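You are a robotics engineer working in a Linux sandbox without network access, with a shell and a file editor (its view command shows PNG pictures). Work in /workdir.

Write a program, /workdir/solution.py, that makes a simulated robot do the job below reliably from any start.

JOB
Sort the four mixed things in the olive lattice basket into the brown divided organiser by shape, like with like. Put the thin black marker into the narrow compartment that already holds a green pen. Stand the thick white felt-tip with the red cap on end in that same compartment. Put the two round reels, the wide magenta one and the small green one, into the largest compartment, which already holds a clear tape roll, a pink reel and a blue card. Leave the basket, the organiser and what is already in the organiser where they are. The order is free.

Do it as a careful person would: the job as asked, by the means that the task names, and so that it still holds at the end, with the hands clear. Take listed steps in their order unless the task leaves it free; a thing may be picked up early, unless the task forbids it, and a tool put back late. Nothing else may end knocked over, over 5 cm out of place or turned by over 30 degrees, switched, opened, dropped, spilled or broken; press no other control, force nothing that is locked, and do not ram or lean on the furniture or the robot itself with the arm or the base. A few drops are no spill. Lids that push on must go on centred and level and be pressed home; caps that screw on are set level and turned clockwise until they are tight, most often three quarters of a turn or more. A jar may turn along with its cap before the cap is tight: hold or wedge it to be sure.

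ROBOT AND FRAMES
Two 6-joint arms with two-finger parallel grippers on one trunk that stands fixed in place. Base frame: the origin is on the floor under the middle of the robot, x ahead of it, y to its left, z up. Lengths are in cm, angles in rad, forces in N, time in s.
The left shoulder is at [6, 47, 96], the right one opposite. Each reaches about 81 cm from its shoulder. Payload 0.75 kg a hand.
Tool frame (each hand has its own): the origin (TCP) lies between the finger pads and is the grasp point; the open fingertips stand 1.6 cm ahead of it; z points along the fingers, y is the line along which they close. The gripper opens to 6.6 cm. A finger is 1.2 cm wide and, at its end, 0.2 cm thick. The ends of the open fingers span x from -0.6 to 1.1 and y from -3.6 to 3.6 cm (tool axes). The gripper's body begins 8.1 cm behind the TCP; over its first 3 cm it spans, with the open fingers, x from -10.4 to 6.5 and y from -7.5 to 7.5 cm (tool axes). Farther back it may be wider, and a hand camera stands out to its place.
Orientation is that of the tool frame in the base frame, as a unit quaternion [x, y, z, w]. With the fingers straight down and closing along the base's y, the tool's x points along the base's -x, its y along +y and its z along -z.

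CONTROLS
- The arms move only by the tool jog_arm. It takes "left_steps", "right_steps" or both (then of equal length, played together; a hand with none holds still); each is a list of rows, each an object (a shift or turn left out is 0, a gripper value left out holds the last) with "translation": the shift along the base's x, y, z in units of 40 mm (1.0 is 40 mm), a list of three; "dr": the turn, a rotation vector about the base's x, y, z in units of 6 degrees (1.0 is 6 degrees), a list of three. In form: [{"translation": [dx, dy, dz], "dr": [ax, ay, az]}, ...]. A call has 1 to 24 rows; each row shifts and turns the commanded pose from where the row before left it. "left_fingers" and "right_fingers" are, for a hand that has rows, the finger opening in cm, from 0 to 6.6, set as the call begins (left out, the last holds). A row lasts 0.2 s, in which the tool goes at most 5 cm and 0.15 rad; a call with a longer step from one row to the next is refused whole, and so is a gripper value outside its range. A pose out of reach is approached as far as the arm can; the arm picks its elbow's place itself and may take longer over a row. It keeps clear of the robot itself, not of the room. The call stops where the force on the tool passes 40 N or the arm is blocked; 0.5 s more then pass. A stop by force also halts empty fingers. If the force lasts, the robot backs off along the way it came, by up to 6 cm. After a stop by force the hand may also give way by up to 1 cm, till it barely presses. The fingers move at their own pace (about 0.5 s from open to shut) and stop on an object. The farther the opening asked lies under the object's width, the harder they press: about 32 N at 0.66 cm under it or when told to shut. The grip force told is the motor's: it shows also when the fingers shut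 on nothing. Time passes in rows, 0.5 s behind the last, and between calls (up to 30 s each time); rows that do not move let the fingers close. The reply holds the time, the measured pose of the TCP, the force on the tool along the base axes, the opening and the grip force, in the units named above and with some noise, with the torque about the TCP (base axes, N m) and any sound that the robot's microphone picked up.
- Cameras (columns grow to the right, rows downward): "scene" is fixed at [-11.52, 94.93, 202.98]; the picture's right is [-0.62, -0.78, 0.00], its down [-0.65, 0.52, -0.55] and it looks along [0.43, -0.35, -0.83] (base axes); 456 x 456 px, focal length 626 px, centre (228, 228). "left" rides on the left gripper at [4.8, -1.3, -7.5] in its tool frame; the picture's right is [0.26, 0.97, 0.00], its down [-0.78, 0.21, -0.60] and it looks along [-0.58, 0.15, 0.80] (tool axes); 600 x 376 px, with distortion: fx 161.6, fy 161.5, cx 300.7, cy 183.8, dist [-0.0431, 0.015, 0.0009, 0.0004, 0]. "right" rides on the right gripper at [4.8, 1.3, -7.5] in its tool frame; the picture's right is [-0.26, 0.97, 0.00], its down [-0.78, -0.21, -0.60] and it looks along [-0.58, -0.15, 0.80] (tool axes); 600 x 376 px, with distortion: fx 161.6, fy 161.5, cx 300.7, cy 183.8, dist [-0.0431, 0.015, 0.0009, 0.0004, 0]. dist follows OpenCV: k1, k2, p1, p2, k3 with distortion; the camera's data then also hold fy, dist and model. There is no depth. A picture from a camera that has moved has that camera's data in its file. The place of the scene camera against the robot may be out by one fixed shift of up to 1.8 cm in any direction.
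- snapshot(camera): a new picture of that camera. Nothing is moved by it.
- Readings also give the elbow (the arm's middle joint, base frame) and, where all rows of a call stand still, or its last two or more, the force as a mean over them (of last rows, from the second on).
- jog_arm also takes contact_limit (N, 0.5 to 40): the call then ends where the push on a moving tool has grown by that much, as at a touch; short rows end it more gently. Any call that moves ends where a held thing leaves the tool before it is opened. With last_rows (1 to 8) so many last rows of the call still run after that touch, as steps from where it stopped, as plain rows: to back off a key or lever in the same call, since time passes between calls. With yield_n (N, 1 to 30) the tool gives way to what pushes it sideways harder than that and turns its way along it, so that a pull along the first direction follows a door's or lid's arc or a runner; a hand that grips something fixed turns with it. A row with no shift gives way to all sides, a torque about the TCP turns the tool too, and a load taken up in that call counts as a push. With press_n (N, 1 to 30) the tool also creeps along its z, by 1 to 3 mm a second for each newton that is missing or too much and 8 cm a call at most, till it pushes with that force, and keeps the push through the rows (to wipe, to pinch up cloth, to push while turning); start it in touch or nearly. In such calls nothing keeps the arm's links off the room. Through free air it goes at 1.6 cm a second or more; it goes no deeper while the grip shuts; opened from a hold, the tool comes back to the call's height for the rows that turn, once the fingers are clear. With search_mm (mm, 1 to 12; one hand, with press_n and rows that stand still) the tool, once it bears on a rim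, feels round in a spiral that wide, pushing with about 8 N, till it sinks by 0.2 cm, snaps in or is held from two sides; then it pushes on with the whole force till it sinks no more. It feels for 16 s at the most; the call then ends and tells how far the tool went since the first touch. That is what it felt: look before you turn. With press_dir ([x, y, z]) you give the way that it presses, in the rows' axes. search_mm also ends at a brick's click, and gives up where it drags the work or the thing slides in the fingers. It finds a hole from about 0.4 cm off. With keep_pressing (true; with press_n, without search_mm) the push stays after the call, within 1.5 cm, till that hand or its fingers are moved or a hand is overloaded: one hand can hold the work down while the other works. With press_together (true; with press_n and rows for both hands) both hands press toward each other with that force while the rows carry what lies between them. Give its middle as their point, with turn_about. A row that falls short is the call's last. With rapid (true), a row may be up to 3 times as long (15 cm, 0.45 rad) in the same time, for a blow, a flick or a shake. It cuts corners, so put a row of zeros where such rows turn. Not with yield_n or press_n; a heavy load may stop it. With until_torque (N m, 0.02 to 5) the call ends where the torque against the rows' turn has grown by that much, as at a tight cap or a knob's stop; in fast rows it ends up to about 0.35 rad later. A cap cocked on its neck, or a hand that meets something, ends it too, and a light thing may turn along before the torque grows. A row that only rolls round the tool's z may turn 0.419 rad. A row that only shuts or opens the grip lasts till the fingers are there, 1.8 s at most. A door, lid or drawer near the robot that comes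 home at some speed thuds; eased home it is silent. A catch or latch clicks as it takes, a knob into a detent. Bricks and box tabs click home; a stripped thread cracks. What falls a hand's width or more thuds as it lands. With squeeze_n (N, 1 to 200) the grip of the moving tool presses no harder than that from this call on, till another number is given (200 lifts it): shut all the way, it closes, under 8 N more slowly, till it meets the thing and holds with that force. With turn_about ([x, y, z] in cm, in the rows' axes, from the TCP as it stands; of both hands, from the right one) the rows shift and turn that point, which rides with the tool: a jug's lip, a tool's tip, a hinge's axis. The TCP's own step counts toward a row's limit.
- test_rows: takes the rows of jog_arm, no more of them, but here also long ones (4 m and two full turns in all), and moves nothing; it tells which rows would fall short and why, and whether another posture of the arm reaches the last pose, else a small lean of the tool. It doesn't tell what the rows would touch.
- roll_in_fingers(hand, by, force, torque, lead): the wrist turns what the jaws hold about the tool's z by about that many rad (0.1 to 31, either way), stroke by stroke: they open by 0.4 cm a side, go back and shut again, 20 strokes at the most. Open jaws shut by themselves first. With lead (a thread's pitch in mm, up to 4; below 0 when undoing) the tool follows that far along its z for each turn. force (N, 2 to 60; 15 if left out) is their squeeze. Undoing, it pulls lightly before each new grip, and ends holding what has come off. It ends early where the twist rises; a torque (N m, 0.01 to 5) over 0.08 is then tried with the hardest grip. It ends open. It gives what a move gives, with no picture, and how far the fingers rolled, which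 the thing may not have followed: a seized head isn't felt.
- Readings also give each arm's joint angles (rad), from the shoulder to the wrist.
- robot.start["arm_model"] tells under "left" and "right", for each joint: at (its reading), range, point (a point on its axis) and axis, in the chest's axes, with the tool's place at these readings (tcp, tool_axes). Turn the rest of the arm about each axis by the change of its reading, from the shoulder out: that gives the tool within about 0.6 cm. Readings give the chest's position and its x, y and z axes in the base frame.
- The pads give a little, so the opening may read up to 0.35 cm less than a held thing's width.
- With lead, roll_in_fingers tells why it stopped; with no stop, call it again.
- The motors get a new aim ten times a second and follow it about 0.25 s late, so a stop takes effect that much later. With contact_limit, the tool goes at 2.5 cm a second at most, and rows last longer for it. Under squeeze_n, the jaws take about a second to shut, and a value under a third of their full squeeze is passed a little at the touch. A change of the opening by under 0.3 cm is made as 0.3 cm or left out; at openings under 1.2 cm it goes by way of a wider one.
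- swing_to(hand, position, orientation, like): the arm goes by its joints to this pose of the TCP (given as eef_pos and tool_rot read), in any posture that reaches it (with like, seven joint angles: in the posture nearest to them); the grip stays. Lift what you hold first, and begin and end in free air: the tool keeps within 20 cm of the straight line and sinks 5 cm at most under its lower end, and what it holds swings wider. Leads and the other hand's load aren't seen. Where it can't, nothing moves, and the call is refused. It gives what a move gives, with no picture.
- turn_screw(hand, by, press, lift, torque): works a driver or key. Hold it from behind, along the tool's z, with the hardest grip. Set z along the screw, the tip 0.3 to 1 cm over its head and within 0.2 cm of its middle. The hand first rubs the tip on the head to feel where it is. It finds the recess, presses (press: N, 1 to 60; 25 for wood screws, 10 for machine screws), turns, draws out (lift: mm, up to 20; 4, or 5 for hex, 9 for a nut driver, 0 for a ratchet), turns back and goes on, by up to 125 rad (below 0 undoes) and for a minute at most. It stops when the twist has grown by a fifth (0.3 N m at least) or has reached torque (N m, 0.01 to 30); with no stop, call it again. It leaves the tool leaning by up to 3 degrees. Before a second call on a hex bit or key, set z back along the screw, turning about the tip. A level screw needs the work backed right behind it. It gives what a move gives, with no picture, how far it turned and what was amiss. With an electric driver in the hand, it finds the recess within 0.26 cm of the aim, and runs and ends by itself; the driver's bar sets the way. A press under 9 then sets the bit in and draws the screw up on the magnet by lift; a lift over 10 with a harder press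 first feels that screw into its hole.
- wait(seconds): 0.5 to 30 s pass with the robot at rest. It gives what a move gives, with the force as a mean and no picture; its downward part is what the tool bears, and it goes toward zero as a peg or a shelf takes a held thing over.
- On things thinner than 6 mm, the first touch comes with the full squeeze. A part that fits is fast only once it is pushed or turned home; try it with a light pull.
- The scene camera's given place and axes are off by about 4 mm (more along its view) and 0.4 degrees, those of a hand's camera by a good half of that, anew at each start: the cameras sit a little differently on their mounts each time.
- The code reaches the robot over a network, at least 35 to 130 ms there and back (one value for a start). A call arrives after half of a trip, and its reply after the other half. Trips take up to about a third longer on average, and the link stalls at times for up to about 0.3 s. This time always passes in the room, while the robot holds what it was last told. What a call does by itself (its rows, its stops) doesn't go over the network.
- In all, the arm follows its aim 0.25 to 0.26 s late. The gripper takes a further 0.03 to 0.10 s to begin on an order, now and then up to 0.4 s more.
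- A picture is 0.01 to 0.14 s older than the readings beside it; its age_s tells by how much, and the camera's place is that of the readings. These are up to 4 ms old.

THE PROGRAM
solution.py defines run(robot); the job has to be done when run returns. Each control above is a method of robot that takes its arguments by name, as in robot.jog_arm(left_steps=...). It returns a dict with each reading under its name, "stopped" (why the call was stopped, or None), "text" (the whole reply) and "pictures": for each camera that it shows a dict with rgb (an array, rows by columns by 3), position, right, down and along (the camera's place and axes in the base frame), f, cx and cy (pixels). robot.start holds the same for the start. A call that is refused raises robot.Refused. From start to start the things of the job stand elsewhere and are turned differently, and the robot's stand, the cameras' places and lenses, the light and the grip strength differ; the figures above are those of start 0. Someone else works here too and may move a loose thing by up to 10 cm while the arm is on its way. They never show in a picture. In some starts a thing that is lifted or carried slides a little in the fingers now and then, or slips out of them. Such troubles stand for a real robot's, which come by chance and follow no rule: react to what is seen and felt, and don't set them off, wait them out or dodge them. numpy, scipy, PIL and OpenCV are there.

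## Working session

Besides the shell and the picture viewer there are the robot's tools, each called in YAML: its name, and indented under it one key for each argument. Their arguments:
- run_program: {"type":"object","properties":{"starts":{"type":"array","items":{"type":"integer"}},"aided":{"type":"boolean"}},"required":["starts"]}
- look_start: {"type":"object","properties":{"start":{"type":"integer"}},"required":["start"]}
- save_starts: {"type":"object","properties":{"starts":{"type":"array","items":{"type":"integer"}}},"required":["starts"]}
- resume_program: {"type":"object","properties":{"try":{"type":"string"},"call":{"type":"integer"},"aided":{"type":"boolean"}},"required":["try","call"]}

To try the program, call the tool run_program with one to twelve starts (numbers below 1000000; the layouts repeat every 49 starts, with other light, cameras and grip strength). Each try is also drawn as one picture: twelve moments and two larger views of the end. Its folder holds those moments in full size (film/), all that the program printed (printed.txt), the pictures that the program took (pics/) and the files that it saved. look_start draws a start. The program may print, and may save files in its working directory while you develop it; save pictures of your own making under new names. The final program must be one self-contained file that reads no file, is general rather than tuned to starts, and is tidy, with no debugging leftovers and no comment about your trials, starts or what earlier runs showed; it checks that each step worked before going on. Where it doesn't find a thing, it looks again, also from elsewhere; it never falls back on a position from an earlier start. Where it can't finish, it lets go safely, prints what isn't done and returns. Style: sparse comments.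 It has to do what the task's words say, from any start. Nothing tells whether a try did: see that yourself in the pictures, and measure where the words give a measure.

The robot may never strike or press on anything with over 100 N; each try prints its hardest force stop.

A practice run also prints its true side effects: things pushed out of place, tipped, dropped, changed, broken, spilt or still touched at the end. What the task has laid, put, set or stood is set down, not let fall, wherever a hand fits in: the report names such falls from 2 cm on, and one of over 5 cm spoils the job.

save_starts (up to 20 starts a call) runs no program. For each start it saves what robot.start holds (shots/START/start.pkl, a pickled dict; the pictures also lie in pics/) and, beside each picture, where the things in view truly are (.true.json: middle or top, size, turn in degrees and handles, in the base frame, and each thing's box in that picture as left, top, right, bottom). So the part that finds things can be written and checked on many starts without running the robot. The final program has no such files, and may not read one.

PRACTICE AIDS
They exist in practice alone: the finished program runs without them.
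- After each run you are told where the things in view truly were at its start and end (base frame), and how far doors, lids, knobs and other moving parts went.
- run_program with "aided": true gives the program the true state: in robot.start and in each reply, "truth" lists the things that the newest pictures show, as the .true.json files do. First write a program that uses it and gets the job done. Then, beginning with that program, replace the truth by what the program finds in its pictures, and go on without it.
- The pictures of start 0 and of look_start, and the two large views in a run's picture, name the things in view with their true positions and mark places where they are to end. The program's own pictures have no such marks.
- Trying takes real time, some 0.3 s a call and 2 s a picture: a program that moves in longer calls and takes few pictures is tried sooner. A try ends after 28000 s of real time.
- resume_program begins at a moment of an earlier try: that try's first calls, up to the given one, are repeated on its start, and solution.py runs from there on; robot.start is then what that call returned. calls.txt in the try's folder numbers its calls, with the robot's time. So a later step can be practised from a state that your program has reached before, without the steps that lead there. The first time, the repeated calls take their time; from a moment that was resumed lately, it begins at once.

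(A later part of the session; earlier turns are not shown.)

```bash
cd /workdir && cat src/h_arm.py src/i_room.py
```

```text
# ---------------------------------------------------------------- moving an arm

class Trouble(Exception):
    """A step did not go as planned."""


class Slipped(Trouble):
    pass


class Arm:
    """A joint rests behind its aim by its friction, so each aim leads by the lag last seen in that direction."""
    LAG = np.array([[-0.004, 0.005, -0.004, -0.005, -0.006, -0.005], [0.004, 0.035, 0.012, 0.004, 0.006, 0.005]])
    LAG_RANGE = np.array([[-0.016, -0.012, -0.024, -0.025, -0.025, -0.02], [0.016, 0.075, 0.035, 0.025, 0.025, 0.02]])
    LEAST_STEP = np.array([0.0008, 0.002, 0.0015, 0.002, 0.002, 0.003])
    STILL = {"translation": [0, 0, 0]}

    def __init__(self, robot, name):
        self.robot, self.name = robot, name
        side = 1 if name == "left" else -1
        self.shoulder = np.array([6.0, 47.0 * side, 96.0])
        self.mirror = np.array([-side, 1, 1, -side, 1, -side])
        self.offset, self.lag = np.zeros(6), self.LAG.copy()
        self.held = self.hold = self.hold_seen = None
        self.read(robot.start)
        self.aim, self.synced = self.joints - self.lag.mean(axis=0), False
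        self.home, self.looked_from = pose((28, 52 * side, 109), axes(heading(np.pi), -UP)), self.joints
        self.given_mount = inv(self.read_tool) @ View(robot.start["pictures"][name]).place
        self.mount, self.mount_fits = self.given_mount, []

    def read(self, reply):
        self.joints = np.delete(reply[self.name + "_joint angles"], 2) * self.mirror
        self.width, self.squeeze = reply[self.name + "_gripper_width"], reply[self.name + "_finger_force"]
        self.bears = reply[self.name + "_ft_force"][2] > 12
        self.read_tool = pose(reply[self.name + "_eef_pos"],
                              Rotation.from_quat(reply[self.name + "_tool_rot"]).as_matrix())

    def read_camera(self, place):
        """Takes up what the arm has settled since its last move."""
        tool = place @ inv(self.given_mount)
        self.joints = self.joints + self.solve(tool) - self.solve(self.read_tool)
        self.read_tool = tool

    def nudge(self, d):
        self.offset = self.offset + d

    def tool(self):
        return forward(self.shoulder, self.joints + self.offset)

    def camera(self, joints, d=0):
        return forward(self.shoulder, joints + self.offset + d) @ self.mount

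    def solve(self, tool):
        return backward(self.shoulder, tool)

    def hulls(self):
        tool = self.tool()
        q = self.joints + self.offset
        elbow = self.shoulder + UPPER_ARM * (turn_z(q[0]) @ turn_y(q[1] + UPPER_ARM_SLANT))[:, 2]
        chain = [self.shoulder - 18 * UP, self.shoulder, elbow, apply(tool, -HAND * UP)]
        ball = corners((-4.5,) * 3, (4.5,) * 3)
        return ([np.r_[a + ball, b + ball] for a, b in zip(chain, chain[1:])]
                + [apply(tool, corners(*box)) for box in BODY]
                + [apply(tool, finger_sections(self.width, side).reshape(-1, 3)) for side in (1, -1)])

    def calibrate(self, view):
        """Corrects the camera's place on the hand by where it sees the fingertips."""
        d, match, cov = fit(view, lambda eye: fingertip_edges(self.width),
                            lambda d: inv(shifted(self.given_mount, d)), [0.25] * 3, tries=6)
        if match > 0.5:
            self.mount_fits.append(d)
            self.mount = shifted(self.given_mount, np.median(self.mount_fits, axis=0))

    def fit_hold(self, view, thing, hold, spread, tries):
        """The match and the pose, in the tool frame, of a thing expected at hold."""
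        def placing(d):
            return inv(self.mount) @ nudged(pose(TIP), d) @ pose(-TIP) @ hold

        d, match, _ = fit(view, thing.edges, placing, spread, tries, reach=6)
        return match, self.mount @ placing(d)

    def sync(self):
        """Makes the robot's own aim known. For free air only."""
        if not self.synced:
            tool = forward(self.shoulder, self.aim)
            try:
                self.read(self.robot.swing_to(hand=self.name, position=tool[:3, 3].tolist(),
                                              orientation=Rotation.from_matrix(tool[:3, :3]).as_quat().tolist(),
                                              like=np.insert(self.aim * self.mirror, 2, 0).tolist()))
            except self.robot.Refused:
                return
            self.synced = True

    def jog(self, rows, **options):
        try:
            reply = self.robot.jog_arm(**{self.name + "_steps": rows}, **options)
        except self.robot.Refused as refusal:
            raise Trouble(f"a move was refused ({refusal})")
        width = self.width
        self.read(reply)
        if reply["stopped"]:
            self.aim, self.synced = self.joints.copy(), False
        if self.held and not options and self.width < 0.5 * width:
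            raise Slipped(f"the {self.held.name} slipped out")
        if reply["stopped"]:
            raise Trouble(f"the arm was stopped ({reply['stopped']})")

    def fingers(self, width):
        """The fingers' own jolt can read as a force and stop the call, so it gets a second go."""
        order = {self.name + "_fingers": float(np.clip(width, 0, 6.6))}
        try:
            self.jog([self.STILL] * 5, **order)
        except Trouble:
            self.jog([self.STILL] * 5, **order)

    def rise(self, height):
        goal = shifted(self.tool(), height * UP)
        self.reach(goal if joint_room(self.solve(goal)) > 0 else self.tool() @ pose(-height * UP), tolerance=1, tries=1)

    def follow(self, path, pace=2.5):
        """Goes through these true joint angles, by at most pace (cm) a row."""
        at, lag, way = self.joints, self.joints - self.aim, np.zeros(6)
        aims = [self.aim]
        for q in path:
            step = np.where(np.abs(q - self.offset - at) > self.LEAST_STEP, q - self.offset - at, 0)
            way = np.where(step, np.sign(step), way)
            lag = np.where(step, np.where(step > 0, *self.lag), lag)
            if len(aims) == 1:
                aims.append(at - lag)
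            at = at + step
            aims.append(at - lag)
        self.send(aims, pace)
        lag = np.clip(self.joints - self.aim, *self.LAG_RANGE)
        self.lag = np.where([way > 0, way < 0], lag, self.lag)

    def send(self, aims, pace):
        rows, passed = [], []
        for a, b in zip(aims, aims[1:]):
            whole = gap(forward(self.shoulder, a), forward(self.shoulder, b))
            count = 1 + int(max(np.linalg.norm(whole[:3]) / pace, np.linalg.norm(whole[3:]) / 0.12))
            points = np.linspace(a, b, count + 1)
            for c, d in zip(points, points[1:]):
                step = gap(forward(self.shoulder, c), forward(self.shoulder, d))
                rows.append({"translation": (step[:3] / 4).tolist(), "dr": (step[3:] / np.radians(6)).tolist()})
                passed.append(d)
        for i in range(0, len(rows), 23):
            self.aim = passed[i:i + 23][-1]
            self.jog(rows[i:i + 23] + [self.STILL])
            if np.abs(self.joints - self.aim).max() > 0.15:
                self.aim, self.synced = self.joints - self.lag.mean(axis=0), False
                self.sync()
                raise Trouble("the arm fell short")

    def reach(self, tool, point=TIP, tolerance=0.1, tries=4):
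        """Goes straight to a pose nearby and returns how far the point (tool frame) stays off its place."""
        def error(q):
            return gap(forward(self.shoulder, q) @ pose(point), tool @ pose(point)) * (1, 1, 1, 4, 4, 4)

        for _ in range(tries):
            q = self.joints + self.offset
            left = error(q)
            if np.linalg.norm(left) < tolerance:
                break
            start, count = self.tool(), 1 + int(np.linalg.norm(left) / 1.2)
            path = [self.solve(nudged(start, gap(start, tool) * (i + 1) / count)) for i in range(count)]
            if min(map(joint_room, path)) < -0.12:
                raise Trouble("a pose is out of the arm's range")
            # The shoulder sticks and jumps, so the other joints make up for it where they can.
            free = np.delete(np.eye(6), 1, axis=0)
            jac = np.stack([(left - error(q + 1e-4 * e)) / 1e-4 for e in free], 1)
            spared = q + np.linalg.solve(jac.T @ jac + 2 * np.eye(5), jac.T @ left) @ free
            if count == 1 and (abs(path[0][1] - q[1]) < 0.005 or np.linalg.norm(error(spared)) < 0.8 * tolerance):
                path = [spared]
            self.follow(path, pace=1.2)
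            if self.bears and left[2] < 0:
                # It has come down on something: stay there, but stop pressing.
                self.send([self.aim, self.joints - self.lag.mean(axis=0)], 1.2)
                break
        return error(self.joints + self.offset)[:3]


class SceneCamera:
    name, joints = "scene", None

    def __init__(self, robot):
        self.place = View(robot.start["pictures"]["scene"]).place

    def nudge(self, d):
        self.place = nudged(self.place, d)

    def camera(self, joints, d=np.zeros(6)):
        return nudged(self.place, d)


# ---------------------------------------------------------------- looking at the room

SNUG = np.array([0.1, 0.06, 0.1, 0.03, 0.025, 0.02])
SLID = np.array([0.7, 0.15, 0.7, 0.1, 0.25, 0.06])


class Room:
    def __init__(self, robot):
        self.robot = robot
        self.arms = [Arm(robot, "left"), Arm(robot, "right")]
        self.scene = SceneCamera(robot)
        self.organiser, self.basket, self.things = Organiser(), Basket(), [MagentaReel(), GreenReel(), FeltTip(), Marker()]
        self.items = [self.organiser, self.basket] + self.things
        self.belief = Belief(self.arms + [self.scene] + self.items)
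        self.belief.loosen(self.scene, [1.0] * 3 + [0.007] * 3)
        for arm in self.arms:
            self.belief.loosen(arm, np.radians([0.7, 0.6, 0.6, 2.2, 2.2, 2.5]))
        self.clutter = self.top = None

    def lying(self, *but):
        return [item for item in self.items
                if item.pose is not None and item not in but and all(item is not arm.held for arm in self.arms)]

    def gap(self, p, *but):
        return np.min([box_gap(p, *TRUNK)] + [item.gap(p) for item in self.lying(*but)], axis=0)

    def clutter_gap(self, p):
        return both(self.clutter[map_cells(p)], p[..., 2] - TABLE - 13)

    def floor_at(self, xy):
        return TABLE + max([0] + [box.floor for box in self.lying(*self.things) if box.covers(xy)])

    def nearest_arm(self, p):
        return min(self.arms, key=lambda arm: np.linalg.norm(arm.shoulder[:2] - p[:2]))

    def view(self, owner):
        reply = self.robot.snapshot(camera=owner.name)
        view = View(reply["pictures"][owner.name])
        if owner is self.scene:
            view.attach(owner)
            view.hide([hull for arm in self.arms for hull in arm.hulls()] + [corners(*TRUNK)])
            return view
        owner.read_camera(view.given_place)
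        travelled = np.sqrt(0.05 + np.abs(owner.joints - owner.looked_from).max())
        self.belief.loosen(owner, travelled * np.radians([0.15, 0.2, 0.2, 0.5, 0.5, 0.5]))
        owner.looked_from = owner.joints
        if not owner.held and len(owner.mount_fits) < 7:
            owner.calibrate(view)
        view.attach(owner)
        blot_fingers(view, owner.width, owner.mount)
        if owner.held:
            self.see_held(view, owner)
        return view

    def ground_for(self, view, item):
        """The view without the containers' walls, if these could pass for the item."""
        return view.without([h for box in self.lying(*self.things) for h in box.placed_hulls()]) if item.dark else view

    def assess(self, view, item, tries, share=0.0):
        return self.belief.assess(self.ground_for(view, item), item, lambda p: self.gap(p, item), tries, share)

    def track(self, view, item, least=0.6):
        """Refines the item's pose. True if it is seen about where expected, None if that place is out of sight."""
        self.belief.loosen(item, 0.02 * FLAT)
        match, adopt = self.assess(view, item, 10)
        if match is None:
            return None
        if match < 0.9 and self.choose(view, item, [(0, item.pose, FLAT, 16)], max(match + 0.08, least + 0.1)):
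            return True
        if match > least:
            adopt()
        return bool(match > least)

    def choose(self, view, item, guesses, least):
        """Takes the best of the guesses (bonus, pose, spread, tries) if the picture bears it out."""
        kept = item.pose, self.belief.cov.copy()
        best = None
        for bonus, item.pose, spread, tries in guesses:
            self.belief.restart(item, spread)
            match, adopt = self.assess(view, item, tries, 0.42)
            if match is not None and match > least and (best is None or match + bonus > best[0]):
                best = match + bonus, item.pose, self.belief.cov.copy(), adopt
        item.pose, self.belief.cov = best[1:3] if best else kept
        if best:
            best[3]()
            if isinstance(item, Container) and kept[0] is not None:
                self.carry_contents(item, kept[0])
        return best is not None

    def carry_contents(self, box, before):
        moved = box.pose @ inv(before)
        for thing in self.lying(self.organiser, self.basket):
            if box.covers(apply(moved, thing.pose[:3, 3])):
                thing.pose = moved @ thing.pose
                self.belief.loosen(thing, 0.2 * FLAT)

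    def find_container(self, view, box):
        other = self.basket if box is self.organiser else self.organiser
        plain = view.without(other.placed_hulls() if other.pose is not None else [])
        guesses = [(0, at, FLAT * (0.7, 0.7, 1, 1, 1, 0.5), 3) for at in container_guesses(plain, box)]
        return self.choose(view, box, guesses, 0.72)

    def spots(self, view, thing, middle, reach, level=0.0):
        return patches(self.ground_for(view, thing), thing, middle[:2], reach, level)

    def stances(self, thing):
        return [(-0.05, self.organiser.pose @ at, 0.4 * ANYHOW, 24) for at in thing.stances]

    def find_thing(self, view, thing, middle, least=0.8):
        """Looks for the thing round the middle: lying flat, or else at any slant or in or on the organiser."""
        def possible(guesses):
            return [guess for guess in guesses
                    if walls_gap(apply(inv(self.organiser.pose) @ guess[1], 0.6 * thing.points)).min() > -0.2]

        def slanted(spots):
            return possible((contrast - 0.05, at, ANYHOW, 16) for contrast, *spot in spots for at in thing.slanted(*spot))

        spots = [(contrast, xy, self.floor_at(xy), along) for contrast, xy, along in self.spots(view, thing, middle, 16)]
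        flat = possible((contrast, at, FLAT * (0.6, 0.6, 1, 1, 1, 1), 6)
                        for contrast, *spot in spots for at in thing.lying(*spot))
        if self.choose(view, thing, flat, 0.85):
            return True
        on_rim = [(contrast, xy, TABLE + RIM, along)
                  for contrast, xy, along in self.spots(view, thing, middle, 16, RIM)[:2] if self.organiser.covers(xy)]
        guesses = flat + slanted(spots[:2]) + self.stances(thing)
        return (self.choose(view, thing, guesses + slanted(on_rim), max(least, 0.85))
                or least < 0.85 and self.choose(view, thing, guesses, least))

    def find_settled(self, view, thing):
        """Looks for the thing where it should have come to rest; a faint match counts if it is nowhere else."""
        frame = self.organiser.pose
        guesses = [(-0.1 * i, frame @ at, spread, 24)
                   for i, (at, spread) in enumerate(thing.settled(inv(frame) @ thing.pose, self.support(thing)[0]))]
        return (self.choose(view, thing, guesses + self.stances(thing), 0.6)
                or self.find_thing(view, thing, thing.pose[:3, 3], 0.85) or self.choose(view, thing, guesses, 0.4))

    def stowed(self, thing):
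        """Whether the thing's low end is down in its compartment."""
        if thing not in self.lying():
            return False
        ends = apply(inv(self.organiser.pose) @ thing.pose, [UP * thing.length / 2, -UP * thing.length / 2])
        low = ends[np.argmin(ends[:, 2])]
        return polygon_gap(low, thing.compartment) < 0.3 and low[2] < RIM - 2

    def way_out(self, thing):
        return thing.pose[:3, 2] * np.sign(thing.pose[2, 2]) if isinstance(thing, Pen) and self.stowed(thing) else UP

    def support(self, thing):
        """The height and the place, in the organiser, of what the thing is to rest on."""
        for other in self.things:
            if other is not thing and isinstance(other, Reel) and isinstance(thing, Reel) and self.stowed(other):
                at = inv(self.organiser.pose) @ other.pose
                if at[2, 3] < FLOOR + 1.5:
                    return apply(at, other.points)[:, 2].max(), at[:2, 3]
        return FLOOR, thing.target[0]

    def see_held(self, view, arm):
        """Measures how the held thing sits in the fingers, then takes it out of the view."""
        thing = arm.held
        points = apply(arm.tool() @ arm.hold, thing.points)
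        before_organiser = view.sees(points) & ~view.without(self.organiser.placed_hulls()).sees(points)
        if not (thing.dark and before_organiser.any()):
            match, hold = arm.fit_hold(view, thing, arm.hold, SNUG, 4)
            slid_match, slid = arm.fit_hold(view, thing, arm.hold, SLID, 24)
            if slid_match > max(0.8, 0.52 + 0.5 * match):
                match, hold = slid_match, slid
            if match > 0.7:
                arm.hold = hold
            arm.hold_seen = match > 0.45
        blot(view, apply(inv(arm.mount) @ arm.hold, thing.points))

    def map_table(self, view):
        """Notes how far each spot is inside the clear table top, and how far from whatever else stands there."""
        def depth(mask):
            return CELL * (cv2.distanceTransform(mask, cv2.DIST_L2, 5) - cv2.distanceTransform(1 - mask, cv2.DIST_L2, 5))

        rgb, seen = from_above(view, TABLE)
        ground = on_level(MAP, TABLE)
        boxes = self.lying(*self.things)
        shown = sample(np.ones_like(view.free), view.project(ground)) > 0.99
        hidden = shown & ~view.without([h for box in boxes for h in box.placed_hulls(solid=True)], 5).sees(ground)
        pale = bare(rgb) & seen
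        beyond = sum((pale & (rgb.min(axis=2) > 0.75))[map_cells(MAP * share)] for share in np.arange(0.3, 1, 0.02))
        clutter = np.uint8((beyond >= 4) & ~hidden & ~bare(rgb))
        self.clutter = -depth(cv2.morphologyEx(clutter, cv2.MORPH_OPEN, np.ones((7, 7))))
        smooth = cv2.blur(rgb, (3, 3))
        top = np.uint8(pale & (smooth[..., 0] < 1.05 * smooth[..., 2]))
        if boxes:
            cells = map_cells(np.concatenate([apply(box.pose, at_height(box.outline, 0)) for box in boxes]))
            cv2.fillConvexPoly(top, cv2.convexHull(np.int32(cells[::-1]).T.copy()), 1)
            parts = cv2.connectedComponents(top, connectivity=4)[1]
            top = np.uint8(parts == parts[map_cells(boxes[0].pose[:3, 3])])
            top |= hidden & cv2.fillConvexPoly(top.copy(), cv2.convexHull(cv2.findNonZero(top)), 1)
        self.top = depth(cv2.morphologyEx(top, cv2.MORPH_CLOSE, np.ones((7, 7))))
```

```bash
cd /workdir && cat src/j_plan.py
```

```text
# ---------------------------------------------------------------- planning

HOVER = 7.0
TOO_RISKY = 25.0
# A way into the organiser: the tool's orientation and the leading point's places there, and the hold it is meant for.
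Descent = namedtuple("Descent", "cost turn places hold")


def risk(clearance):
    return np.exp(np.minimum((0.3 - clearance) / 0.15, 30))


def strain(arm, tools):
    """The cost of being near a joint's limit, or so stretched that friction reads as a large force."""
    joints = np.array([arm.solve(tool) for tool in tools])
    room = min(map(joint_room, joints))
    stretch = np.interp(joints[:, 2].min(), (0.4, 0.7, 0.85, 1.1), (5, 2.3, 0.6, 0))
    return 2 * np.exp(-room / 0.08) + stretch if room > 0 else np.inf


def hand_risk(room, tool, width, *but):
    body = apply(tool, BODY_POINTS)
    return (risk(room.gap(apply(tool, finger_points(round(width, 1))), *but).min())
            + risk(min(room.gap(body).min(), body[:, 2].min() - TABLE) - 0.5)
            + 3 / (1 + np.exp(room.clutter_gap(body).min() / 1.5)))


def reach_cost(arm, tool, *ways_out):
    return strain(arm, [tool] + [shifted(tool, HOVER * way) for way in (UP, *ways_out)])


def standing_risk(room, tool, opening, *but):
    return max(hand_risk(room, shifted(tool, lift * UP), opening, *but) for lift in (0, 1.5))


def spread_out(cost):
    """The least cost of getting to each cell by a small step aside."""
    for axis in (0, 1):
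        padded = np.pad(np.swapaxes(cost, 0, axis), ((3, 3), (0, 0)), constant_values=np.inf)
        cost = np.swapaxes(np.min([padded[i:len(padded) - 6 + i] + 0.002 * (i - 3) ** 2 for i in range(7)], 0), 0, axis)
    return cost


class Lowering:
    """Finds the roomiest way down into a thing's compartment, with the hand's orientation kept."""
    LEVEL, ABOVE = 3, 9.8

    def __init__(self, room, thing):
        self.room, self.thing, self.costs = room, thing, {}
        box = room.organiser
        field = box.field
        self.support, target = room.support(thing)
        for other in room.things:
            if other is not thing and room.stowed(other) and isinstance(other, Pen):
                at = inv(other.pose) @ box.pose
                field = np.minimum(field, box.tabulate(lambda p: other.own_gap(apply(at, p)) - other.berth))
        # Gaps for the thing and for the fingers. The ribbon lies loose on the rim and gets the widest berth.
        self.fields = np.minimum(field, box.ribbon_field - 0.1), np.minimum(field - 0.1, box.ribbon_field - 0.35)
        x, y = [np.arange(lo, hi, box.STEP) for lo, hi in zip(*thing.window)]
        self.cells = np.stack(np.meshgrid(x, y, indexing="ij"), -1)
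        self.drops = np.arange(0.15, self.ABOVE - self.support, self.LEVEL * box.STEP)
        self.off_target = 0.5 * np.sum((self.cells - target) ** 2, axis=2, keepdims=True) / thing.target[1] ** 2

    def end_cost(self, base):
        """The cost of letting go at each cell and level, if the lowest level has the leading point at base."""
        fall = self.drops - self.drops[0] + base[2] - self.support - self.thing.rest
        return self.off_target + np.interp(fall, self.thing.falls, self.thing.fall_costs, right=np.inf)

    def clearance(self, parts, levels):
        """The least gap of the thing's and the fingers' points, for each cell of the window and each level."""
        box = self.room.organiser
        least = np.full(self.cells.shape[:2] + (levels,), 3, np.float32)
        nx, ny, _ = least.shape
        for points, field in zip(parts, self.fields):
            cells = np.rint((points + np.r_[self.cells[0, 0], 0] - box.CORNER) / box.STEP).astype(int)
            cells[:, 2] = np.maximum(cells[:, 2], 0)
            for i, j, k in cells[np.all((cells >= 0) & (cells < np.array(field.shape) - (nx, ny, 0)), axis=1)]:
                block = field[i:i + nx, j:j + ny, k:k + self.LEVEL * levels:self.LEVEL]
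                np.minimum(least[..., :block.shape[2]], block, out=least[..., :block.shape[2]])
        return least

    def way_down(self, parts, base):
        costs = 0.25 * risk(self.clearance(parts, len(self.drops)))
        for level in range(len(self.drops) - 2, -1, -1):
            costs[..., level] += spread_out(costs[..., level + 1])
        total = costs + self.end_cost(base)
        *cell, end = np.unravel_index(np.argmin(total), total.shape)
        places = []
        for level in range(end, len(self.drops)):
            if places:
                steps = (self.cells - self.cells[tuple(cell)]) / self.room.organiser.STEP
                aside = np.where(np.abs(steps).max(axis=2) < 3.5, 0.002 * np.sum(steps ** 2, axis=2), np.inf)
                cell = np.unravel_index(np.argmin(costs[..., level] + aside), aside.shape)
            places.insert(0, np.r_[self.cells[tuple(cell)], self.drops[level] - self.drops[0]])
        return total.min(), np.array(places)

    def tool(self, turn, place, hold):
        return self.room.organiser.pose @ pose(place, turn) @ pose(-self.thing.lead(hold))

    def plan(self, arm, hold, width, shortlist=8):
        thing = self.thing
        width = round(width + thing.release, 1)
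        own = apply(hold, thing.points) - thing.lead(hold)
        fingers = finger_points(width) - thing.lead(hold)
        options = []
        for turn, cost in thing.attitudes(hold):
            base = (self.support + self.drops[0] - (own @ turn[2]).min()) * UP
            end = self.tool(turn, base + np.r_[thing.target[0], 0], hold)
            cost += strain(arm, [end, shifted(end, self.drops[-1] * UP)])
            if cost < TOO_RISKY and end[2, 2] < -0.1:
                parts = [points @ turn.T + base for points in (own, fingers)]
                low = [points[points[:, 2] < 9][::2] for points in parts]
                rough = np.min(risk(self.clearance(low, 9)) + self.end_cost(base)[..., :9])
                rough += risk(self.room.gap(apply(end, BODY_POINTS[::4]) + UP).min())
                options.append((cost + rough, cost, turn, base, parts))
        best = Descent(np.inf, None, None, hold)
        for _, cost, turn, base, parts in sorted(options, key=first)[:shortlist]:
            way_cost, places = self.way_down(parts, base)
            tools = [self.tool(turn, place, hold) for place in places[::-3] + base]
            cost += way_cost + strain(arm, tools) + max(hand_risk(self.room, t, width, *self.room.items) for t in tools)
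            if cost < best.cost:
                best = Descent(cost, turn, places + base, hold)
        return best

    def cost(self, arm, grip):
        hold = inv(grip.tool) @ self.thing.pose
        axis = hold[:3, 2] * np.sign(hold[:3, 2] @ (1, 2, 4))
        key = (arm.name,) + tuple(np.round(np.r_[hold[:3, 3], 2 * axis], 1))
        if key not in self.costs:
            self.costs[key] = self.plan(arm, hold, grip.width, shortlist=4).cost
        return self.costs[key]


def best_grip(room, thing, lowering=None, limit=TOO_RISKY):
    """The cheapest (cost, arm, grip); with a lowering, the way into the compartment counts too."""
    best = limit, None, None
    arms = [arm for arm in room.arms if np.linalg.norm(thing.pose[:3, 3] - arm.shoulder) < 84]
    slant = [room.way_out(thing)] if room.stowed(thing) else []
    options = [(grip.cost + reach_cost(arm, grip.tool, *slant), arm, grip) for grip in thing.grips() for arm in arms]
    for cost, arm, grip in sorted(options, key=first):
        if cost + 0.3 > best[0]:
            break
        cost += standing_risk(room, grip.tool, grip.opening)
        if lowering and cost < best[0]:
            cost += lowering.cost(arm, grip)
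        best = min(best, (cost, arm, grip), key=first)
    return best


def best_layby(room, lowering, arm, hold, width):
    """The cheapest (cost, tool pose) at which to lay the thing down, so that it can be taken better."""
    thing, best = lowering.thing, (2 * TOO_RISKY, None)
    between = (room.basket.pose[:3, 3] + room.organiser.pose[:3, 3]) / 2
    spots = [xy for xy in MAP[::4, ::4][room.top[::4, ::4] > 3] if not room.organiser.covers(xy)
             and (room.basket.covers(xy) or np.linalg.norm(xy - between[:2]) < 24)]
    spots.sort(key=lambda xy: np.linalg.norm(xy - between[:2]) - 20 * room.basket.covers(xy))
    kept, tried = thing.pose, set()
    for xy, turn in itertools.product(spots, np.radians(np.arange(0, 360, 20))):
        at = flat_pose(*xy, turn, room.floor_at(xy)) @ thing.level(hold)
        tool, points = shifted(at @ inv(hold), 0.25 * UP), apply(at, thing.points)
        key = tuple(np.round(np.r_[xy, at[:3, 2]], 1))
        if key in tried or room.top[map_cells(points)].min() < 1.8:
            continue
        cost = reach_cost(arm, tool) + risk(room.gap(points, thing).min() - 0.4)
        limit = min(best[0] - thing.par, 4) if best[0] > thing.par + 6 else 2
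        if cost < limit:
            cost += standing_risk(room, tool, width + thing.release, thing)
        if cost < limit:
            tried.add(key)
            thing.pose = at
            later, taker, grip = best_grip(room, thing, lowering, min(best[0] - cost - 0.1, TOO_RISKY))
            if taker:
                rolled = [shifted(grip.tool, 0.8 * heading(a)) for a in np.arange(4) * np.pi / 2]
                later += min(max(standing_risk(room, t, grip.opening, thing) for t in rolled), 2)
                best = min(best, (cost + later, tool), key=first)
                if best[0] < thing.par + 1.5:
                    break
    thing.pose = kept
    return best


def against_table(room, arm, tool):
    """A pose near this one from which the camera sees the held thing against the bare table."""
    def cost(t):
        eye = apply(t, arm.mount[:3, 3])
        ends = apply(t @ arm.hold, arm.held.ends)
        ground = eye + (ends - eye) * (TABLE - eye[2]) / np.minimum(ends[:, 2:] - eye[2], -0.1)
        sight = np.linspace(ends, ground, 12).reshape(-1, 3)
        dim = (room.top[map_cells(ground)].min() < 2 or room.gap(sight).min() < 2
               or any(room.organiser.covers(p) for p in ground))
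        return 4 * dim + strain(arm, [t]) + hand_risk(room, t, arm.width) + 0.02 * apart(arm.tool(), t)

    return min((shifted(tool, r * heading(a) + 2 * UP) for r in (7, 12, 18) for a in np.arange(12) * np.pi / 6), key=cost)


def route(room, arm, goal):
    """Joint angles along a way to the goal that keeps the hand and what it holds above everything."""
    start = arm.tool()
    begin, end = arm.solve(start), arm.solve(goal)
    points = [BODY_POINTS[::3], finger_points(round(arm.width, 1))[::3]]
    middle = arm.hold[:3, 3] if arm.held else TIP
    points = np.concatenate(points + ([apply(arm.hold, arm.held.points[::3])] if arm.held else []))

    def clearance(tool):
        p = apply(tool, points)
        return min(room.gap(p).min(), p[:, 2].min() - TABLE, room.clutter_gap(p).min() + 1)

    def raised(tool, lift):
        wrist = apply(tool, -HAND * UP) + lift * UP - arm.shoulder
        reach = np.sqrt(max(59.6 ** 2 - wrist[2] ** 2, 0))
        return shifted(tool, lift * UP - unit(wrist * (1, 1, 0)) * max(np.hypot(*wrist[:2]) - reach, 0))

    count = 2 + int(max(np.abs(end - begin).max() / 0.1, np.linalg.norm(gap(start, goal)[:3]) / 2))
    shares = np.linspace(0, 1, count)
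    margins = np.min([np.full(count, 2.5), clearance(start) - 0.3 + 0.5 * np.arange(count),
                      clearance(goal) - 0.3 + 0.5 * np.arange(count)[::-1]], axis=0)
    for straight in (1, 0.5, 0):
        tools = [forward(arm.shoulder, begin + s * (end - begin)) for s in shares]
        tools = [shifted(t, straight * ((1 - s) * apply(start, middle) + s * apply(goal, middle) - apply(t, middle)))
                 for t, s in zip(tools, shares)]
        needs = [next((lift for lift in range(24) if clearance(shifted(t, lift * UP)) > m), 24)
                 for t, m in zip(tools, margins)]
        lifts = np.max(needs - 0.7 * np.maximum(np.abs(np.arange(count)[:, None] - np.arange(count)) - 1, 0), axis=1)
        steps = ([(start, lift) for lift in np.arange(0, lifts[0], 2)] + list(zip(tools, lifts))
                 + [(goal, lift) for lift in np.arange(0, lifts[-1], 2)[::-1]])
        path = np.array([arm.solve(raised(*step)) for step in steps])
        if min(map(joint_room, path)) > min(joint_room(begin), 0) - 0.08 and np.abs(np.diff(path, axis=0)).max() < 0.45:
            return path[1:]
    raise Trouble("there is no way for the hand")
```

```bash
cd /workdir && cat src/k_job.py; cat dev/debug.py dev/build.py dev/s.py
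```

```text
# ---------------------------------------------------------------- the job

SCAN = [(45, 47), (45, -47), (40, 15), (40, -15), (35, 75), (35, -75), (60, 35), (60, -35), (58, 65), (58, -65)]


class Job:
    def __init__(self, robot):
        self.room = Room(robot)
        self.placed = set()
        self.last_place, self.doubted = {}, {}

    # -- getting about

    def park(self, *arms):
        for arm in arms:
            if apart(arm.tool(), arm.home) > 8:
                arm.sync()
                arm.follow(route(self.room, arm, arm.home))

    def travel(self, arm, goal):
        self.park(*[other for other in self.room.arms if other is not arm])
        arm.sync()
        arm.follow(route(self.room, arm, goal))

    def overlook(self, p, turn=0.0):
        """A picture from above the point."""
        options = []
        for arm, lean in itertools.product(self.room.arms, np.arange(0, 1.1, 0.1)):
            out = unit(np.r_[p[:2] - arm.shoulder[:2], 0])
            z = out * np.sin(lean) - UP * np.cos(lean)
            tool = pose(np.r_[p[:2] - 20 * z[:2], TABLE + 19], axes(rot(turn * UP) @ -out, z))
            options.append((strain(arm, [tool]) + lean + 0.003 * apart(arm.tool(), tool), arm, tool))
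        cost, arm, tool = min(options, key=first)
        if np.isinf(cost):
            return None
        self.travel(arm, tool)
        if arm.width < 6 and not arm.held:
            arm.fingers(6.6)
        return self.room.view(arm)

    # -- finding

    def container_views(self):
        room = self.room
        self.park(*room.arms)
        yield room.view(room.scene)
        for spot in SCAN:
            yield self.overlook(np.array(spot))
            yield room.view(room.scene)

    def find_container(self, box, *at_hand):
        room = self.room
        for view in itertools.chain(at_hand, self.container_views()):
            if view and room.find_container(view, box):
                above = self.overlook(box.pose[:3, 3])
                if above and (room.track(above, box, 0.7) or room.find_container(above, box)):
                    return
        raise Trouble(f"the {box.name} is not to be found")

    def survey(self, p, turn=0.0):
        """A picture from above the point, with the containers near it checked."""
        room, view = self.room, self.overlook(p, turn)
        for box in (room.organiser, room.basket):
            if view and np.linalg.norm(box.pose[:2, 3] - p[:2]) < 16 and room.track(view, box) is False:
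                self.find_container(box, view)
                view = self.overlook(p, turn)
        return view

    def places_to_search(self, thing):
        room = self.room
        near = self.last_place.get(thing, room.basket.pose[:3, 3])
        yield from (near, room.basket.pose[:3, 3], room.organiser.pose[:3, 3])
        self.park(*room.arms)
        for _, xy, _ in room.spots(room.view(room.scene), thing, near, 30)[:2]:
            yield xy
        for a in np.arange(5) * 0.4 * np.pi:
            yield near + 17 * heading(a)

    def find(self, thing):
        room, thing.pose = self.room, None
        for least, turn in ((0.8, 0.0), (0.7, 1.3)):
            for place in self.places_to_search(thing):
                view = self.survey(place, turn)
                if view and room.find_thing(view, thing, place, least):
                    self.update(view, place)
                if thing.pose is not None:
                    return
        raise Trouble(f"the {thing.name} is not to be found")

    def update(self, view, place):
        """Checks on the loose things round the place."""
        room = self.room
        for thing in room.things:
            if thing in self.placed or thing is view.owner.held:
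                continue
            if thing.pose is not None and np.linalg.norm(thing.pose[:2, 3] - place[:2]) < 14:
                if room.track(view, thing, 0.7) is False:
                    thing.pose = None
            if thing.pose is None:
                room.find_thing(view, thing, place, 0.85)
            if thing.pose is not None:
                self.last_place[thing] = thing.pose[:3, 3]

    # -- handling

    def confirm(self, view, item, least):
        """Makes sure that the item is still in its place. A doubt that a survey has cleared is not raised again."""
        before = item.pose
        if item in self.doubted and np.linalg.norm(gap(self.doubted[item], before)[:3]) < 0.7:
            least = 0.3
        if self.room.track(view, item, least) is False or np.linalg.norm(gap(before, item.pose)[:3]) > 1.5:
            self.doubted[item] = before
            raise Trouble(f"the {item.name} seems to have been moved")

    def take(self, arm, thing, grip):
        room = self.room
        self.travel(arm, shifted(grip.tool, HOVER * UP))
        arm.fingers(grip.opening)
        for lift in (HOVER, 3.0):
            arm.reach(shifted(grip.tool, lift * UP), tolerance=0.4, tries=2)
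            view = room.view(arm)
            self.confirm(view, thing, 0.55)
            for other in room.lying(thing, room.organiser, *self.placed, *self.doubted):
                if lift == HOVER and other.gap(thing.pose[:3, 3]) < 6:
                    self.confirm(view, other, 0.45)
            grip = min(thing.grips(), key=lambda g: apart(g.tool, grip.tool) + abs(g.opening - grip.opening))
            if standing_risk(room, grip.tool, grip.opening) > TOO_RISKY:
                raise Trouble(f"the way to the {thing.name} is not free")
        arm.reach(shifted(grip.tool, 1.4 * UP), tolerance=0.15)
        short = arm.reach(grip.tool, tries=3)
        if np.linalg.norm(short) > 0.55:
            raise Trouble(f"the fingers did not get down round the {thing.name}")
        arm.fingers(0)
        if not -0.45 < arm.width - grip.width < 0.5:
            arm.fingers(grip.opening)
            raise Trouble(f"the fingers missed the {thing.name}")
        out = room.way_out(thing)
        arm.held, arm.hold_seen, self.doubted = thing, True, {}
        arm.hold = shifted(inv(grip.tool) @ thing.pose, short @ grip.tool[:3, :3] * (1, 0, 1))
        arm.reach(shifted(grip.tool, HOVER * out), tolerance=1, tries=1)
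        room.view(arm)

    def let_go(self, arm, floor):
        """Opens the fingers. A reel that clings to the finger in its hole is pressed off on the floor."""
        room, thing, tool, width = self.room, arm.held, arm.tool(), arm.width
        arm.held, thing.pose = None, tool @ arm.hold
        self.last_place[thing] = thing.pose[:3, 3]
        room.belief.loosen(thing, 0.5 * FLAT)
        arm.fingers(width + 0.15 + thing.release)
        if not thing.clings:
            return
        hanging = shifted(arm.hold, (0, np.sign(arm.hold[1, 3]) * (arm.width - width) / 2, 0))
        drop = apply(thing.pose, thing.points)[:, 2].min() - floor
        for press in (0.3, 0.5, 0.7, 0.9):
            arm.reach(shifted(tool, UP), tolerance=0.3, tries=2)
            match, seen = arm.fit_hold(room.view(arm), thing, hanging, 2 * SNUG, 4)
            if match < 0.7 or np.linalg.norm(gap(hanging, seen)[:3]) > 0.5:
                return
            arm.reach(shifted(tool, -(drop + press) * UP), tolerance=0.2, tries=2)

    def lay_down(self, arm, lowering):
        """Lays the held thing where it can be taken afresh."""
        room, thing = self.room, arm.held
        tool = best_layby(room, lowering, arm, arm.hold, arm.width)[1]
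        if tool is None:
            tool = flat_pose(*room.basket.pose[:2, 3], 0, TABLE + 0.6) @ thing.level(arm.hold) @ inv(arm.hold)
            tool = min((pose(tool[:3, 3], rot(a * UP) @ tool[:3, :3]) for a in np.arange(12) * np.pi / 6),
                       key=lambda t: reach_cost(arm, t) + standing_risk(room, t, arm.width))
        self.travel(arm, shifted(tool, 4 * UP))
        view = room.view(arm)
        room.track(view, room.basket if room.basket.covers(tool[:3, 3]) else room.organiser)
        points = np.r_[apply(arm.hold, thing.points), finger_points(round(arm.width, 1))]
        floor = room.floor_at(tool[:3, 3])
        tool = shifted(tool, (floor + 0.1 - apply(tool, points)[:, 2].min()) * UP)
        arm.reach(shifted(tool, 1.4 * UP), tolerance=0.2)
        arm.reach(tool, tolerance=0.15, tries=2)
        self.let_go(arm, floor)
        arm.reach(shifted(tool, 5 * UP), tolerance=1, tries=1)
        thing.pose = None

    def descend(self, arm, lowering, way):
        """Lowers the held thing along the way and lets go. If anything is amiss it backs out and returns False."""
        room, thing = self.room, arm.held

        def go(level, tolerance=0.15, tries=4):
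            tool = lowering.tool(way.turn, way.places[level], arm.hold)
            off = arm.reach(tool, thing.lead(arm.hold), tolerance, tries)
            landed = level >= last - 1 and -0.9 < off[2] < 0
            return np.linalg.norm(off[:2] if landed else off) < 0.45

        def look(for_organiser=False):
            lost = room.track(room.view(arm), room.organiser) is False and for_organiser
            return not lost and np.abs(apply(arm.hold, thing.ends) - apply(way.hold, thing.ends)).max() < 0.6

        last = len(way.places) - 1
        levels = sorted({0, min(5, last), last, *range(7, last, 2)})
        if not look(for_organiser=True):
            return False
        for i, level in enumerate(levels):
            if not go(level) or level in (5, 9, 13) and not (look() and go(level)):
                for back in levels[:i][::-1]:
                    go(back, 0.3, 2)
                return False
        tools = [lowering.tool(way.turn, way.places[level], arm.hold) for level in levels[-2::-1]]
        self.let_go(arm, TABLE + lowering.support)
        self.placed.add(thing)
        for tool in [arm.tool() @ pose(-4.5 * UP)] if isinstance(thing, Pen) else tools:
            if tool[2, 3] > arm.tool()[2, 3] + 0.3:
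                arm.reach(tool, tolerance=0.35, tries=2)
        return True

    def stow(self, arm, lowering):
        room = self.room
        for _ in range(4):
            way = lowering.plan(arm, arm.hold, arm.width + 0.15)
            if way.cost > TOO_RISKY:
                break
            top = lowering.tool(way.turn, way.places[0], arm.hold)
            if arm.held.dark:
                self.travel(arm, against_table(room, arm, top))
                room.view(arm)
            if not arm.hold_seen:
                break
            self.travel(arm, top)
            if self.descend(arm, lowering, way):
                return
            view = room.view(arm)
            if room.track(view, room.organiser) is False:
                self.find_container(room.organiser, view)
        self.lay_down(arm, lowering)

    # -- the whole

    def check(self, newest):
        """Looks into the organiser, from several sides if need be, and strikes off what is not in its place."""
        room = self.room

        def accounted_for(thing, view):
            released = thing.pose
            if not thing.dark:
                covered = isinstance(thing, Reel) and thing is not newest
                return room.find_settled(view, thing) or covered
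            # It does not show in the dark slot, so it is looked for round the organiser instead.
            if room.find_thing(view, thing, released[:3, 3], 0.9) and room.organiser.covers(thing.pose[:3, 3]):
                thing.pose = released
            return True

        unseen = [thing for thing in room.things if thing in self.placed]
        for spot, turn in (((-5, 0, 0), 0), ((-11, -2, 0), 0.9), ((-2, -1, 0), -0.9)):
            view = self.survey(apply(room.organiser.pose, spot), turn) if unseen else None
            unseen = [thing for thing in unseen if not (view and accounted_for(thing, view))]
        for thing in unseen:
            thing.pose = None
        self.placed = set(filter(self.in_place, self.placed))

    def in_place(self, thing):
        return self.room.stowed(thing) and (not isinstance(thing, FeltTip) or abs(thing.pose[2, 2]) > 0.85)

    def sort_one(self, thing):
        room = self.room
        if thing.pose is not None:
            self.update(self.survey(thing.pose[:3, 3]), thing.pose[:3, 3])
        if thing.pose is None:
            self.find(thing)
        if self.in_place(thing):
            self.placed.add(thing)
            return
        lowering = Lowering(room, thing)
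        cost, arm, grip = best_grip(room, thing, lowering)
        if cost > thing.par + 2.5:
            easiest, giver, handy = best_grip(room, thing)
            if giver and easiest + best_layby(room, lowering, giver, inv(handy.tool) @ thing.pose, handy.width)[0] < cost - 2:
                self.take(giver, thing, handy)
                return self.lay_down(giver, lowering)
        if arm is None:
            raise Trouble(f"there is no safe grip on the {thing.name}")
        self.take(arm, thing, grip)
        self.stow(arm, lowering)
        if thing in self.placed:
            self.check(thing)

    def recover(self):
        """Gets both hands empty and clear."""
        for arm in self.room.arms:
            thing = arm.held
            if thing and arm.width < 0.4:
                arm.held, thing.pose = None, None
                self.last_place[thing] = apply(arm.tool(), TIP)
            if not thing and arm.squeeze > 5:
                arm.fingers(arm.width + 1)
            if arm.tool()[2, 3] < TABLE + 12:
                arm.rise(6)
            if arm.held:
                self.lay_down(arm, Lowering(self.room, thing))

    def attempt(self, step, *arguments):
        try:
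            step(*arguments)
            return True
        except Exception as trouble:
            print(f"Note: {trouble}.")
            return False

    def begin(self):
        room = self.room
        view = room.view(room.scene)
        found = [room.find_container(view, box) for box in (room.organiser, room.basket)]
        room.map_table(view)
        for box, seen in zip((room.organiser, room.basket), found):
            above = self.overlook(box.pose[:3, 3]) if seen else None
            if not (above and room.track(above, box, 0.7)):
                box.pose = None
                self.find_container(box)
        room.map_table(view)

    def sort(self):
        room = self.room
        if self.attempt(self.begin):
            for rounds, thing in itertools.product((6, 4), room.things):
                for _ in range(rounds):
                    if thing not in self.placed and not self.attempt(self.sort_one, thing):
                        self.attempt(self.recover) or self.attempt(self.recover)
        for arm in room.arms:
            if arm.held:
                self.attempt(self.let_go, arm, room.floor_at(arm.tool()[:3, 3]))
            self.attempt(self.park, arm)


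def run(robot):
    job = Job(robot)
    job.sort()
    for thing in job.room.things:
        if thing not in job.placed:
            print(f"Not done: the {thing.name} is not in its place.")


# ================================================================ debug only
import time as _time, os as _os, traceback as _tb
np.set_printoptions(precision=2, suppress=True, linewidth=170)
_D = {"n": 0, "im": None, "view": None, "truth": {}, "clock": 0, "calls": 0, "log": open("debug.txt", "w"), "forces": open("forces.txt", "w"), "arms": {}, "force": np.zeros(3)}
_NAMES = {'magenta reel': 'magenta ribbon reel', 'green reel': 'green thread reel', 'white felt-tip': 'marker pen', 'black marker': 'black marker'}
def _say(*a):
    print("%5.0f c%d" % (_D["clock"], _D["calls"]), *a, file=_D["log"], flush=True)
_print = print
def print(*a, **k):
    if not k: _say("PRINT", *a)
    import sys
    if not k and sys.exc_info()[0] and not isinstance(sys.exc_info()[1], Trouble): _say(_tb.format_exc())
    _print(*a, **k)
def _flush():
    if _D["im"] is not None:
        cv2.imwrite("v%03d.jpg" % _D["n"], _D["im"], [cv2.IMWRITE_JPEG_QUALITY, 88])
def _draw(view, item, X, col):
    if view is not _D["view"]: return
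    E = item.edges(inv(X)[:3, 3])
    if not len(E.p): return
    uv, n, s = edge_profiles(view, E, X, np.array([-.7, 0, .7]))
    for q, k in zip(uv, s.max(1)):
        if abs(q).max() < 1000:
            c = (col if k > .04 else (0, 0, 255)) if sample(view.free, q[None])[0] > .9 else (255, 128, 0)
            cv2.circle(_D["im"], tuple(np.int32(((q + .5) * 2 - .5) * 8)), 6, c, -1, shift=3)
def _wrap(cls, name, after):
    f = getattr(cls, name)
    def g(*a, **k):
        t = _time.process_time()
        try: r = f(*a, **k)
        except Trouble as e:
            _say(name, "TROUBLE", e); raise
        after(r, _time.process_time() - t, *a, **k); return r
    setattr(cls, name, g)
def _true(item):
    x = _D["truth"].get(_NAMES.get(item.name, ""))
    if x is None or "centre" not in x: return ""
    return "true %s yaw %s tilt %s" % (x["centre"], x.get("yaw"), x.get("tilt"))
def _err(item, at):
    x = _D["truth"].get(_NAMES.get(item.name, ""))
    if x is None or "centre" not in x: return ""
    out = "err %s" % (at[:3, 3] - x["centre"])
    if isinstance(item, Pen): out += " tilt %.1f/%s" % (np.degrees(np.arcsin(abs(at[2, 2]))), x.get("tilt"))
    else: out += " tilt %.1f/%s" % (np.degrees(np.arccos(min(1, abs(at[2, 2])))), x.get("tilt"))
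    return out
def _view(r, dt, v, owner):
    _flush(); _D["n"] += 1; _D["view"] = v
    _D["im"] = cv2.resize(v.rgb[:, :, ::-1].astype(np.uint8), None, fx=2, fy=2, interpolation=cv2.INTER_CUBIC)
    _say("VIEW", _D["n"], owner.name, owner.tool()[:3, 3] if owner.name != "scene" else "")
_wrap(View, "attach", _view)
_M = []
_wrap(Room, "assess", lambda r, dt, *a, **k: _M.append(None if r[0] is None else round(float(r[0]), 2)))
def _tracked(name):
    def after(r, dt, room, view, item, *a, **k):
        if item.pose is not None and r: _draw(view, item, inv(view.place) @ item.pose, (0, 255, 0))
        _say("  ", name, item.name, r, _M[:8], item.pose[:3, 3] if item.pose is not None else None, _err(item, item.pose) if item.pose is not None else "",
             "off %s" % np.degrees(view.owner.offset) if view.joints is not None else "", "%.1fs" % dt); _M.clear()
    return after
for _n in ("track", "find_thing", "find_container", "find_settled"): _wrap(Room, _n, _tracked(_n))
def _held(r, dt, room, view, arm):
    free = view.free; view.free = _D["free"]
    _draw(view, arm.held, inv(arm.mount) @ arm.hold, (0, 255, 255))
    m = edge_match(view, (lambda E: E.keep(sample(view.free, view.pixels(apply(inv(arm.mount) @ arm.hold, E.p))) > .99))(arm.held.edges(apply(inv(arm.hold), arm.mount[:3, 3]))), inv(arm.mount) @ arm.hold)
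    view.free = free
    _say("   held", arm.hold_seen, "%.2f" % m, _D.pop("fits", ""), "was", _D["hold"][:3, 3], _D["hold"][:3, 2], "now", arm.hold[:3, 3], arm.hold[:3, 2], "w %.2f" % arm.width, _err(arm.held, arm.tool() @ arm.hold))
_wrap(Arm, "fit_hold", lambda r, dt, arm, view, thing, hold, *a: _D.setdefault("fits", []).append("%.2f/%.2f" % (r[0], np.linalg.norm(r[1][:3, 3] - hold[:3, 3]))))
_see = Room.see_held
def _see2(room, view, arm):
    _D["free"] = view.free.copy(); _D["hold"] = arm.hold; return _see(room, view, arm)
Room.see_held = _see2
_wrap(Room, "see_held", _held)
_wrap(Arm, "__init__", lambda r, dt, arm, *a: _D["arms"].update({arm.name: arm}))
_follow = Arm.follow
def _follow2(arm, *a, **k):
    _D["moves"] = _D.get("moves", 0) + 1; return _follow(arm, *a, **k)
Arm.follow = _follow2
def _reach(r, dt, arm, tool, *a, **k):
    _say("   reach z %.1f" % tool[2, 3], "left", r, "rot %.1f" % np.degrees(np.linalg.norm(gap(arm.tool(), tool)[3:])), "n", _D.get("moves"), "lag", (1000 * (arm.joints - arm.aim)).astype(int), "F %.0f q3 %.2f" % (np.linalg.norm(_D["force"]), arm.joints[2])); _D["moves"] = 0
_wrap(Arm, "reach", _reach)
_wrap(Arm, "fingers", lambda r, dt, arm, w: _say("   fingers %.2f -> %.2f" % (w, arm.width)))
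_wrap(Job, "travel", lambda r, dt, job, arm, goal: (_say("TRAVEL", arm.name, goal[:3, 3], "z", goal[:3, 2], "q", arm.joints, "left", gap(arm.tool(), goal)[:3]), _D.update(moves=0)))
_wrap(Job, "take", lambda r, dt, job, arm, thing, grip: _say("TAKEN", thing.name))
_wrap(Job, "let_go", lambda r, dt, job, arm, *a: _say("LET GO", apply(inv(job.room.organiser.pose) @ arm.tool(), TIP), _D.pop("fits", "")))
_wrap(Job, "check", lambda r, dt, job, *a: _say("CHECK", [(t.tint, _local(_NAMES[t.name])) for t in job.room.things if t in job.placed]))
_wrap(Job, "descend", lambda r, dt, *a: _say("DESCEND", r))
_wrap(Room, "spots", lambda r, dt, room, view, thing, *a: _M.append("c" + "/".join("%.2f" % s[0] for s in r)))
_plan = Lowering.plan
def _plan2(self, arm, hold, width, shortlist=8):
    r = _plan(self, arm, hold, width, shortlist)
    if shortlist == 8: _say("PLAN cost %.1f" % r.cost, *(("tilt %.0f" % np.degrees(np.arccos(-r.turn[2, 2])), "z", r.turn[:, 2], r.places[[0, 5, 9, -1]].round(1).tolist()) if r.turn is not None else ()))
    return r
Lowering.plan = _plan2
_best = best_grip
def best_grip(room, thing, lowering=None, *a):
    t = _time.process_time(); r = _best(room, thing, lowering, *a)
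    if not a: _say("GRIP", thing.name, "%.1f" % r[0], *((r[1].name, r[2].tool[:3, 3], "z", r[2].tool[:3, 2], r[2].opening) if r[1] else ()), "%.1fs" % (_time.process_time() - t))
    return r
_lay = best_layby
def best_layby(*a):
    t = _time.process_time(); r = _lay(*a); _say("LAYBY %.1f" % r[0], None if r[1] is None else r[1][:3, 3], "%.1fs" % (_time.process_time() - t)); return r
class _Robot:
    def __init__(self, robot): self._r = robot; self.start = robot.start; self.Refused = robot.Refused
    def __getattr__(self, name):
        f = getattr(self._r, name)
        def g(**k):
            r = f(**k); _D["calls"] += 1; _D["clock"] = r.get("clock", _D["clock"])
            if name == "snapshot": _D["truth"] = {x["name"]: x for x in r.get("truth") or []}; _watch(None)
            if name == "jog_arm":
                h = "left" if "left_steps" in k else "right"
                _D["force"] = np.array(r[h + "_ft_force"])
                _print(_D["calls"], h, *r[h + "_joint angles"], *r[h + "_ft_force"], *r[h + "_ft_torque"], *_D["arms"][h].aim, file=_D["forces"], flush=True)
            if r.get("stopped"): _say("STOPPED", r["stopped"], r["text"][-600:] if "force" not in r["stopped"] else "")
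            extra = [l for l in r.get("text", "").split("\n") if "sound" in l.lower() or "heard" in l.lower()]
            if extra: _say("SOUND", extra)
            return r
        return g
_run = run
def run(robot):
    try: _run(_Robot(robot))
    except Exception:
        _say(_tb.format_exc()); _print(_tb.format_exc())
    finally: _flush(); _say("END")
import pickle as _pk
_ARM = ("offset", "lag", "aim", "synced", "mount", "mount_fits", "given_mount", "hold", "hold_seen", "home", "looked_from")
def _dump(job, tag):
    r = job.room
    s = {"poses": [i.pose for i in r.items], "cov": r.belief.cov, "scene": r.scene.place, "clutter": np.float16(r.clutter), "top": np.float16(r.top),
         "arms": [dict({k: getattr(a, k) for k in _ARM}, held=a.held and a.held.name) for a in r.arms], "done": [t.name for t in job.placed]}
    _pk.dump(s, open("state_c%d.pkl" % _D["calls"], "wb")); _say("STATE", tag)
def _restore(robot, s):
    st = dict(robot.start); st["pictures"] = {}
    for c in ("left", "right", "scene"): st["pictures"].update(robot.snapshot(camera=c)["pictures"])
    robot.start = st; job = Job(robot); r = job.room
    for i, p in zip(r.items, s["poses"]): i.pose = p
    r.belief.cov, r.scene.place, r.clutter = s["cov"], s["scene"], np.float64(s["clutter"]); r.top = np.float64(s.get("top", r.clutter))
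    for a, x in zip(r.arms, s["arms"]):
        a.__dict__.update(x); a.held = next((t for t in r.things if t.name == x["held"]), None)
    job.placed = {t for t in r.things if t.name in s["done"]}
    return job
def _before(name):
    f = getattr(Job, name)
    def g(job, *a, **k):
        _dump(job, name); return f(job, *a, **k)
    setattr(Job, name, g)
for _n in ("sort_one", "stow", "let_go", "check"): _before(_n)
def _local(name):
    T = _D["truth"]; o = _D.get("org"); p = T.get(name)
    if o is None or p is None: return None
    a = np.radians(o["yaw"]); c = np.array(o.get("top", o.get("centre")))
    return np.round((np.array(p["centre"]) - c) @ rot(a * UP), 2), "yaw", (p["yaw"] - o["yaw"] + 180) % 360 - 180, "tilt", p.get("tilt")
def _watch(room, *a):
    T = _D["truth"]
    _D["org"] = T.get("organiser big compartment", _D.get("org"))
    for n in ("organiser big compartment", "olive lattice basket", "green pen", "pink ribbon", "blue card sheet", "narrow tape roll"):
        if n in T:
            c = np.array(T[n].get("centre", T[n].get("top")))
            if n in _D.setdefault("was", {}) and np.abs(c - _D["was"][n]).max() > 0.15: _say("   MOVED", n, c - _D["was"][n]); _D["was"][n] = c
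            _D["was"].setdefault(n, c)
import glob,sys
s=''.join(open(f).read() for f in sorted(glob.glob('/workdir/src/*.py')))
if 'debug' in sys.argv: s+=open('/workdir/dev/debug.py').read()
open('/workdir/solution.py','w').write(s)
compile(s,'solution.py','exec');print(len(s.split('\n')),'lines')
import sys,glob,re
for d in sorted(glob.glob('/workdir/runs/%s*'%sys.argv[1])):
    try: L=open(d+'/debug.txt').read().split('\n')
    except FileNotFoundError: print(d,'no log'); continue
    print('==',d.split('/')[-1])
    checks=[l for l in L if ' CHECK' in l]; last=None
    for l in L:
        if re.search('PRINT|STOPPED|SOUND|MOVED|DESCEND False|LAYBY|held False|Error|File "|END$',l) and 'DESCEND True' not in l or (checks and l is checks[-1]):
            print(re.sub(r'array\(|\)|\'|  +',' ',l)[:260].replace('  ',' '))
```

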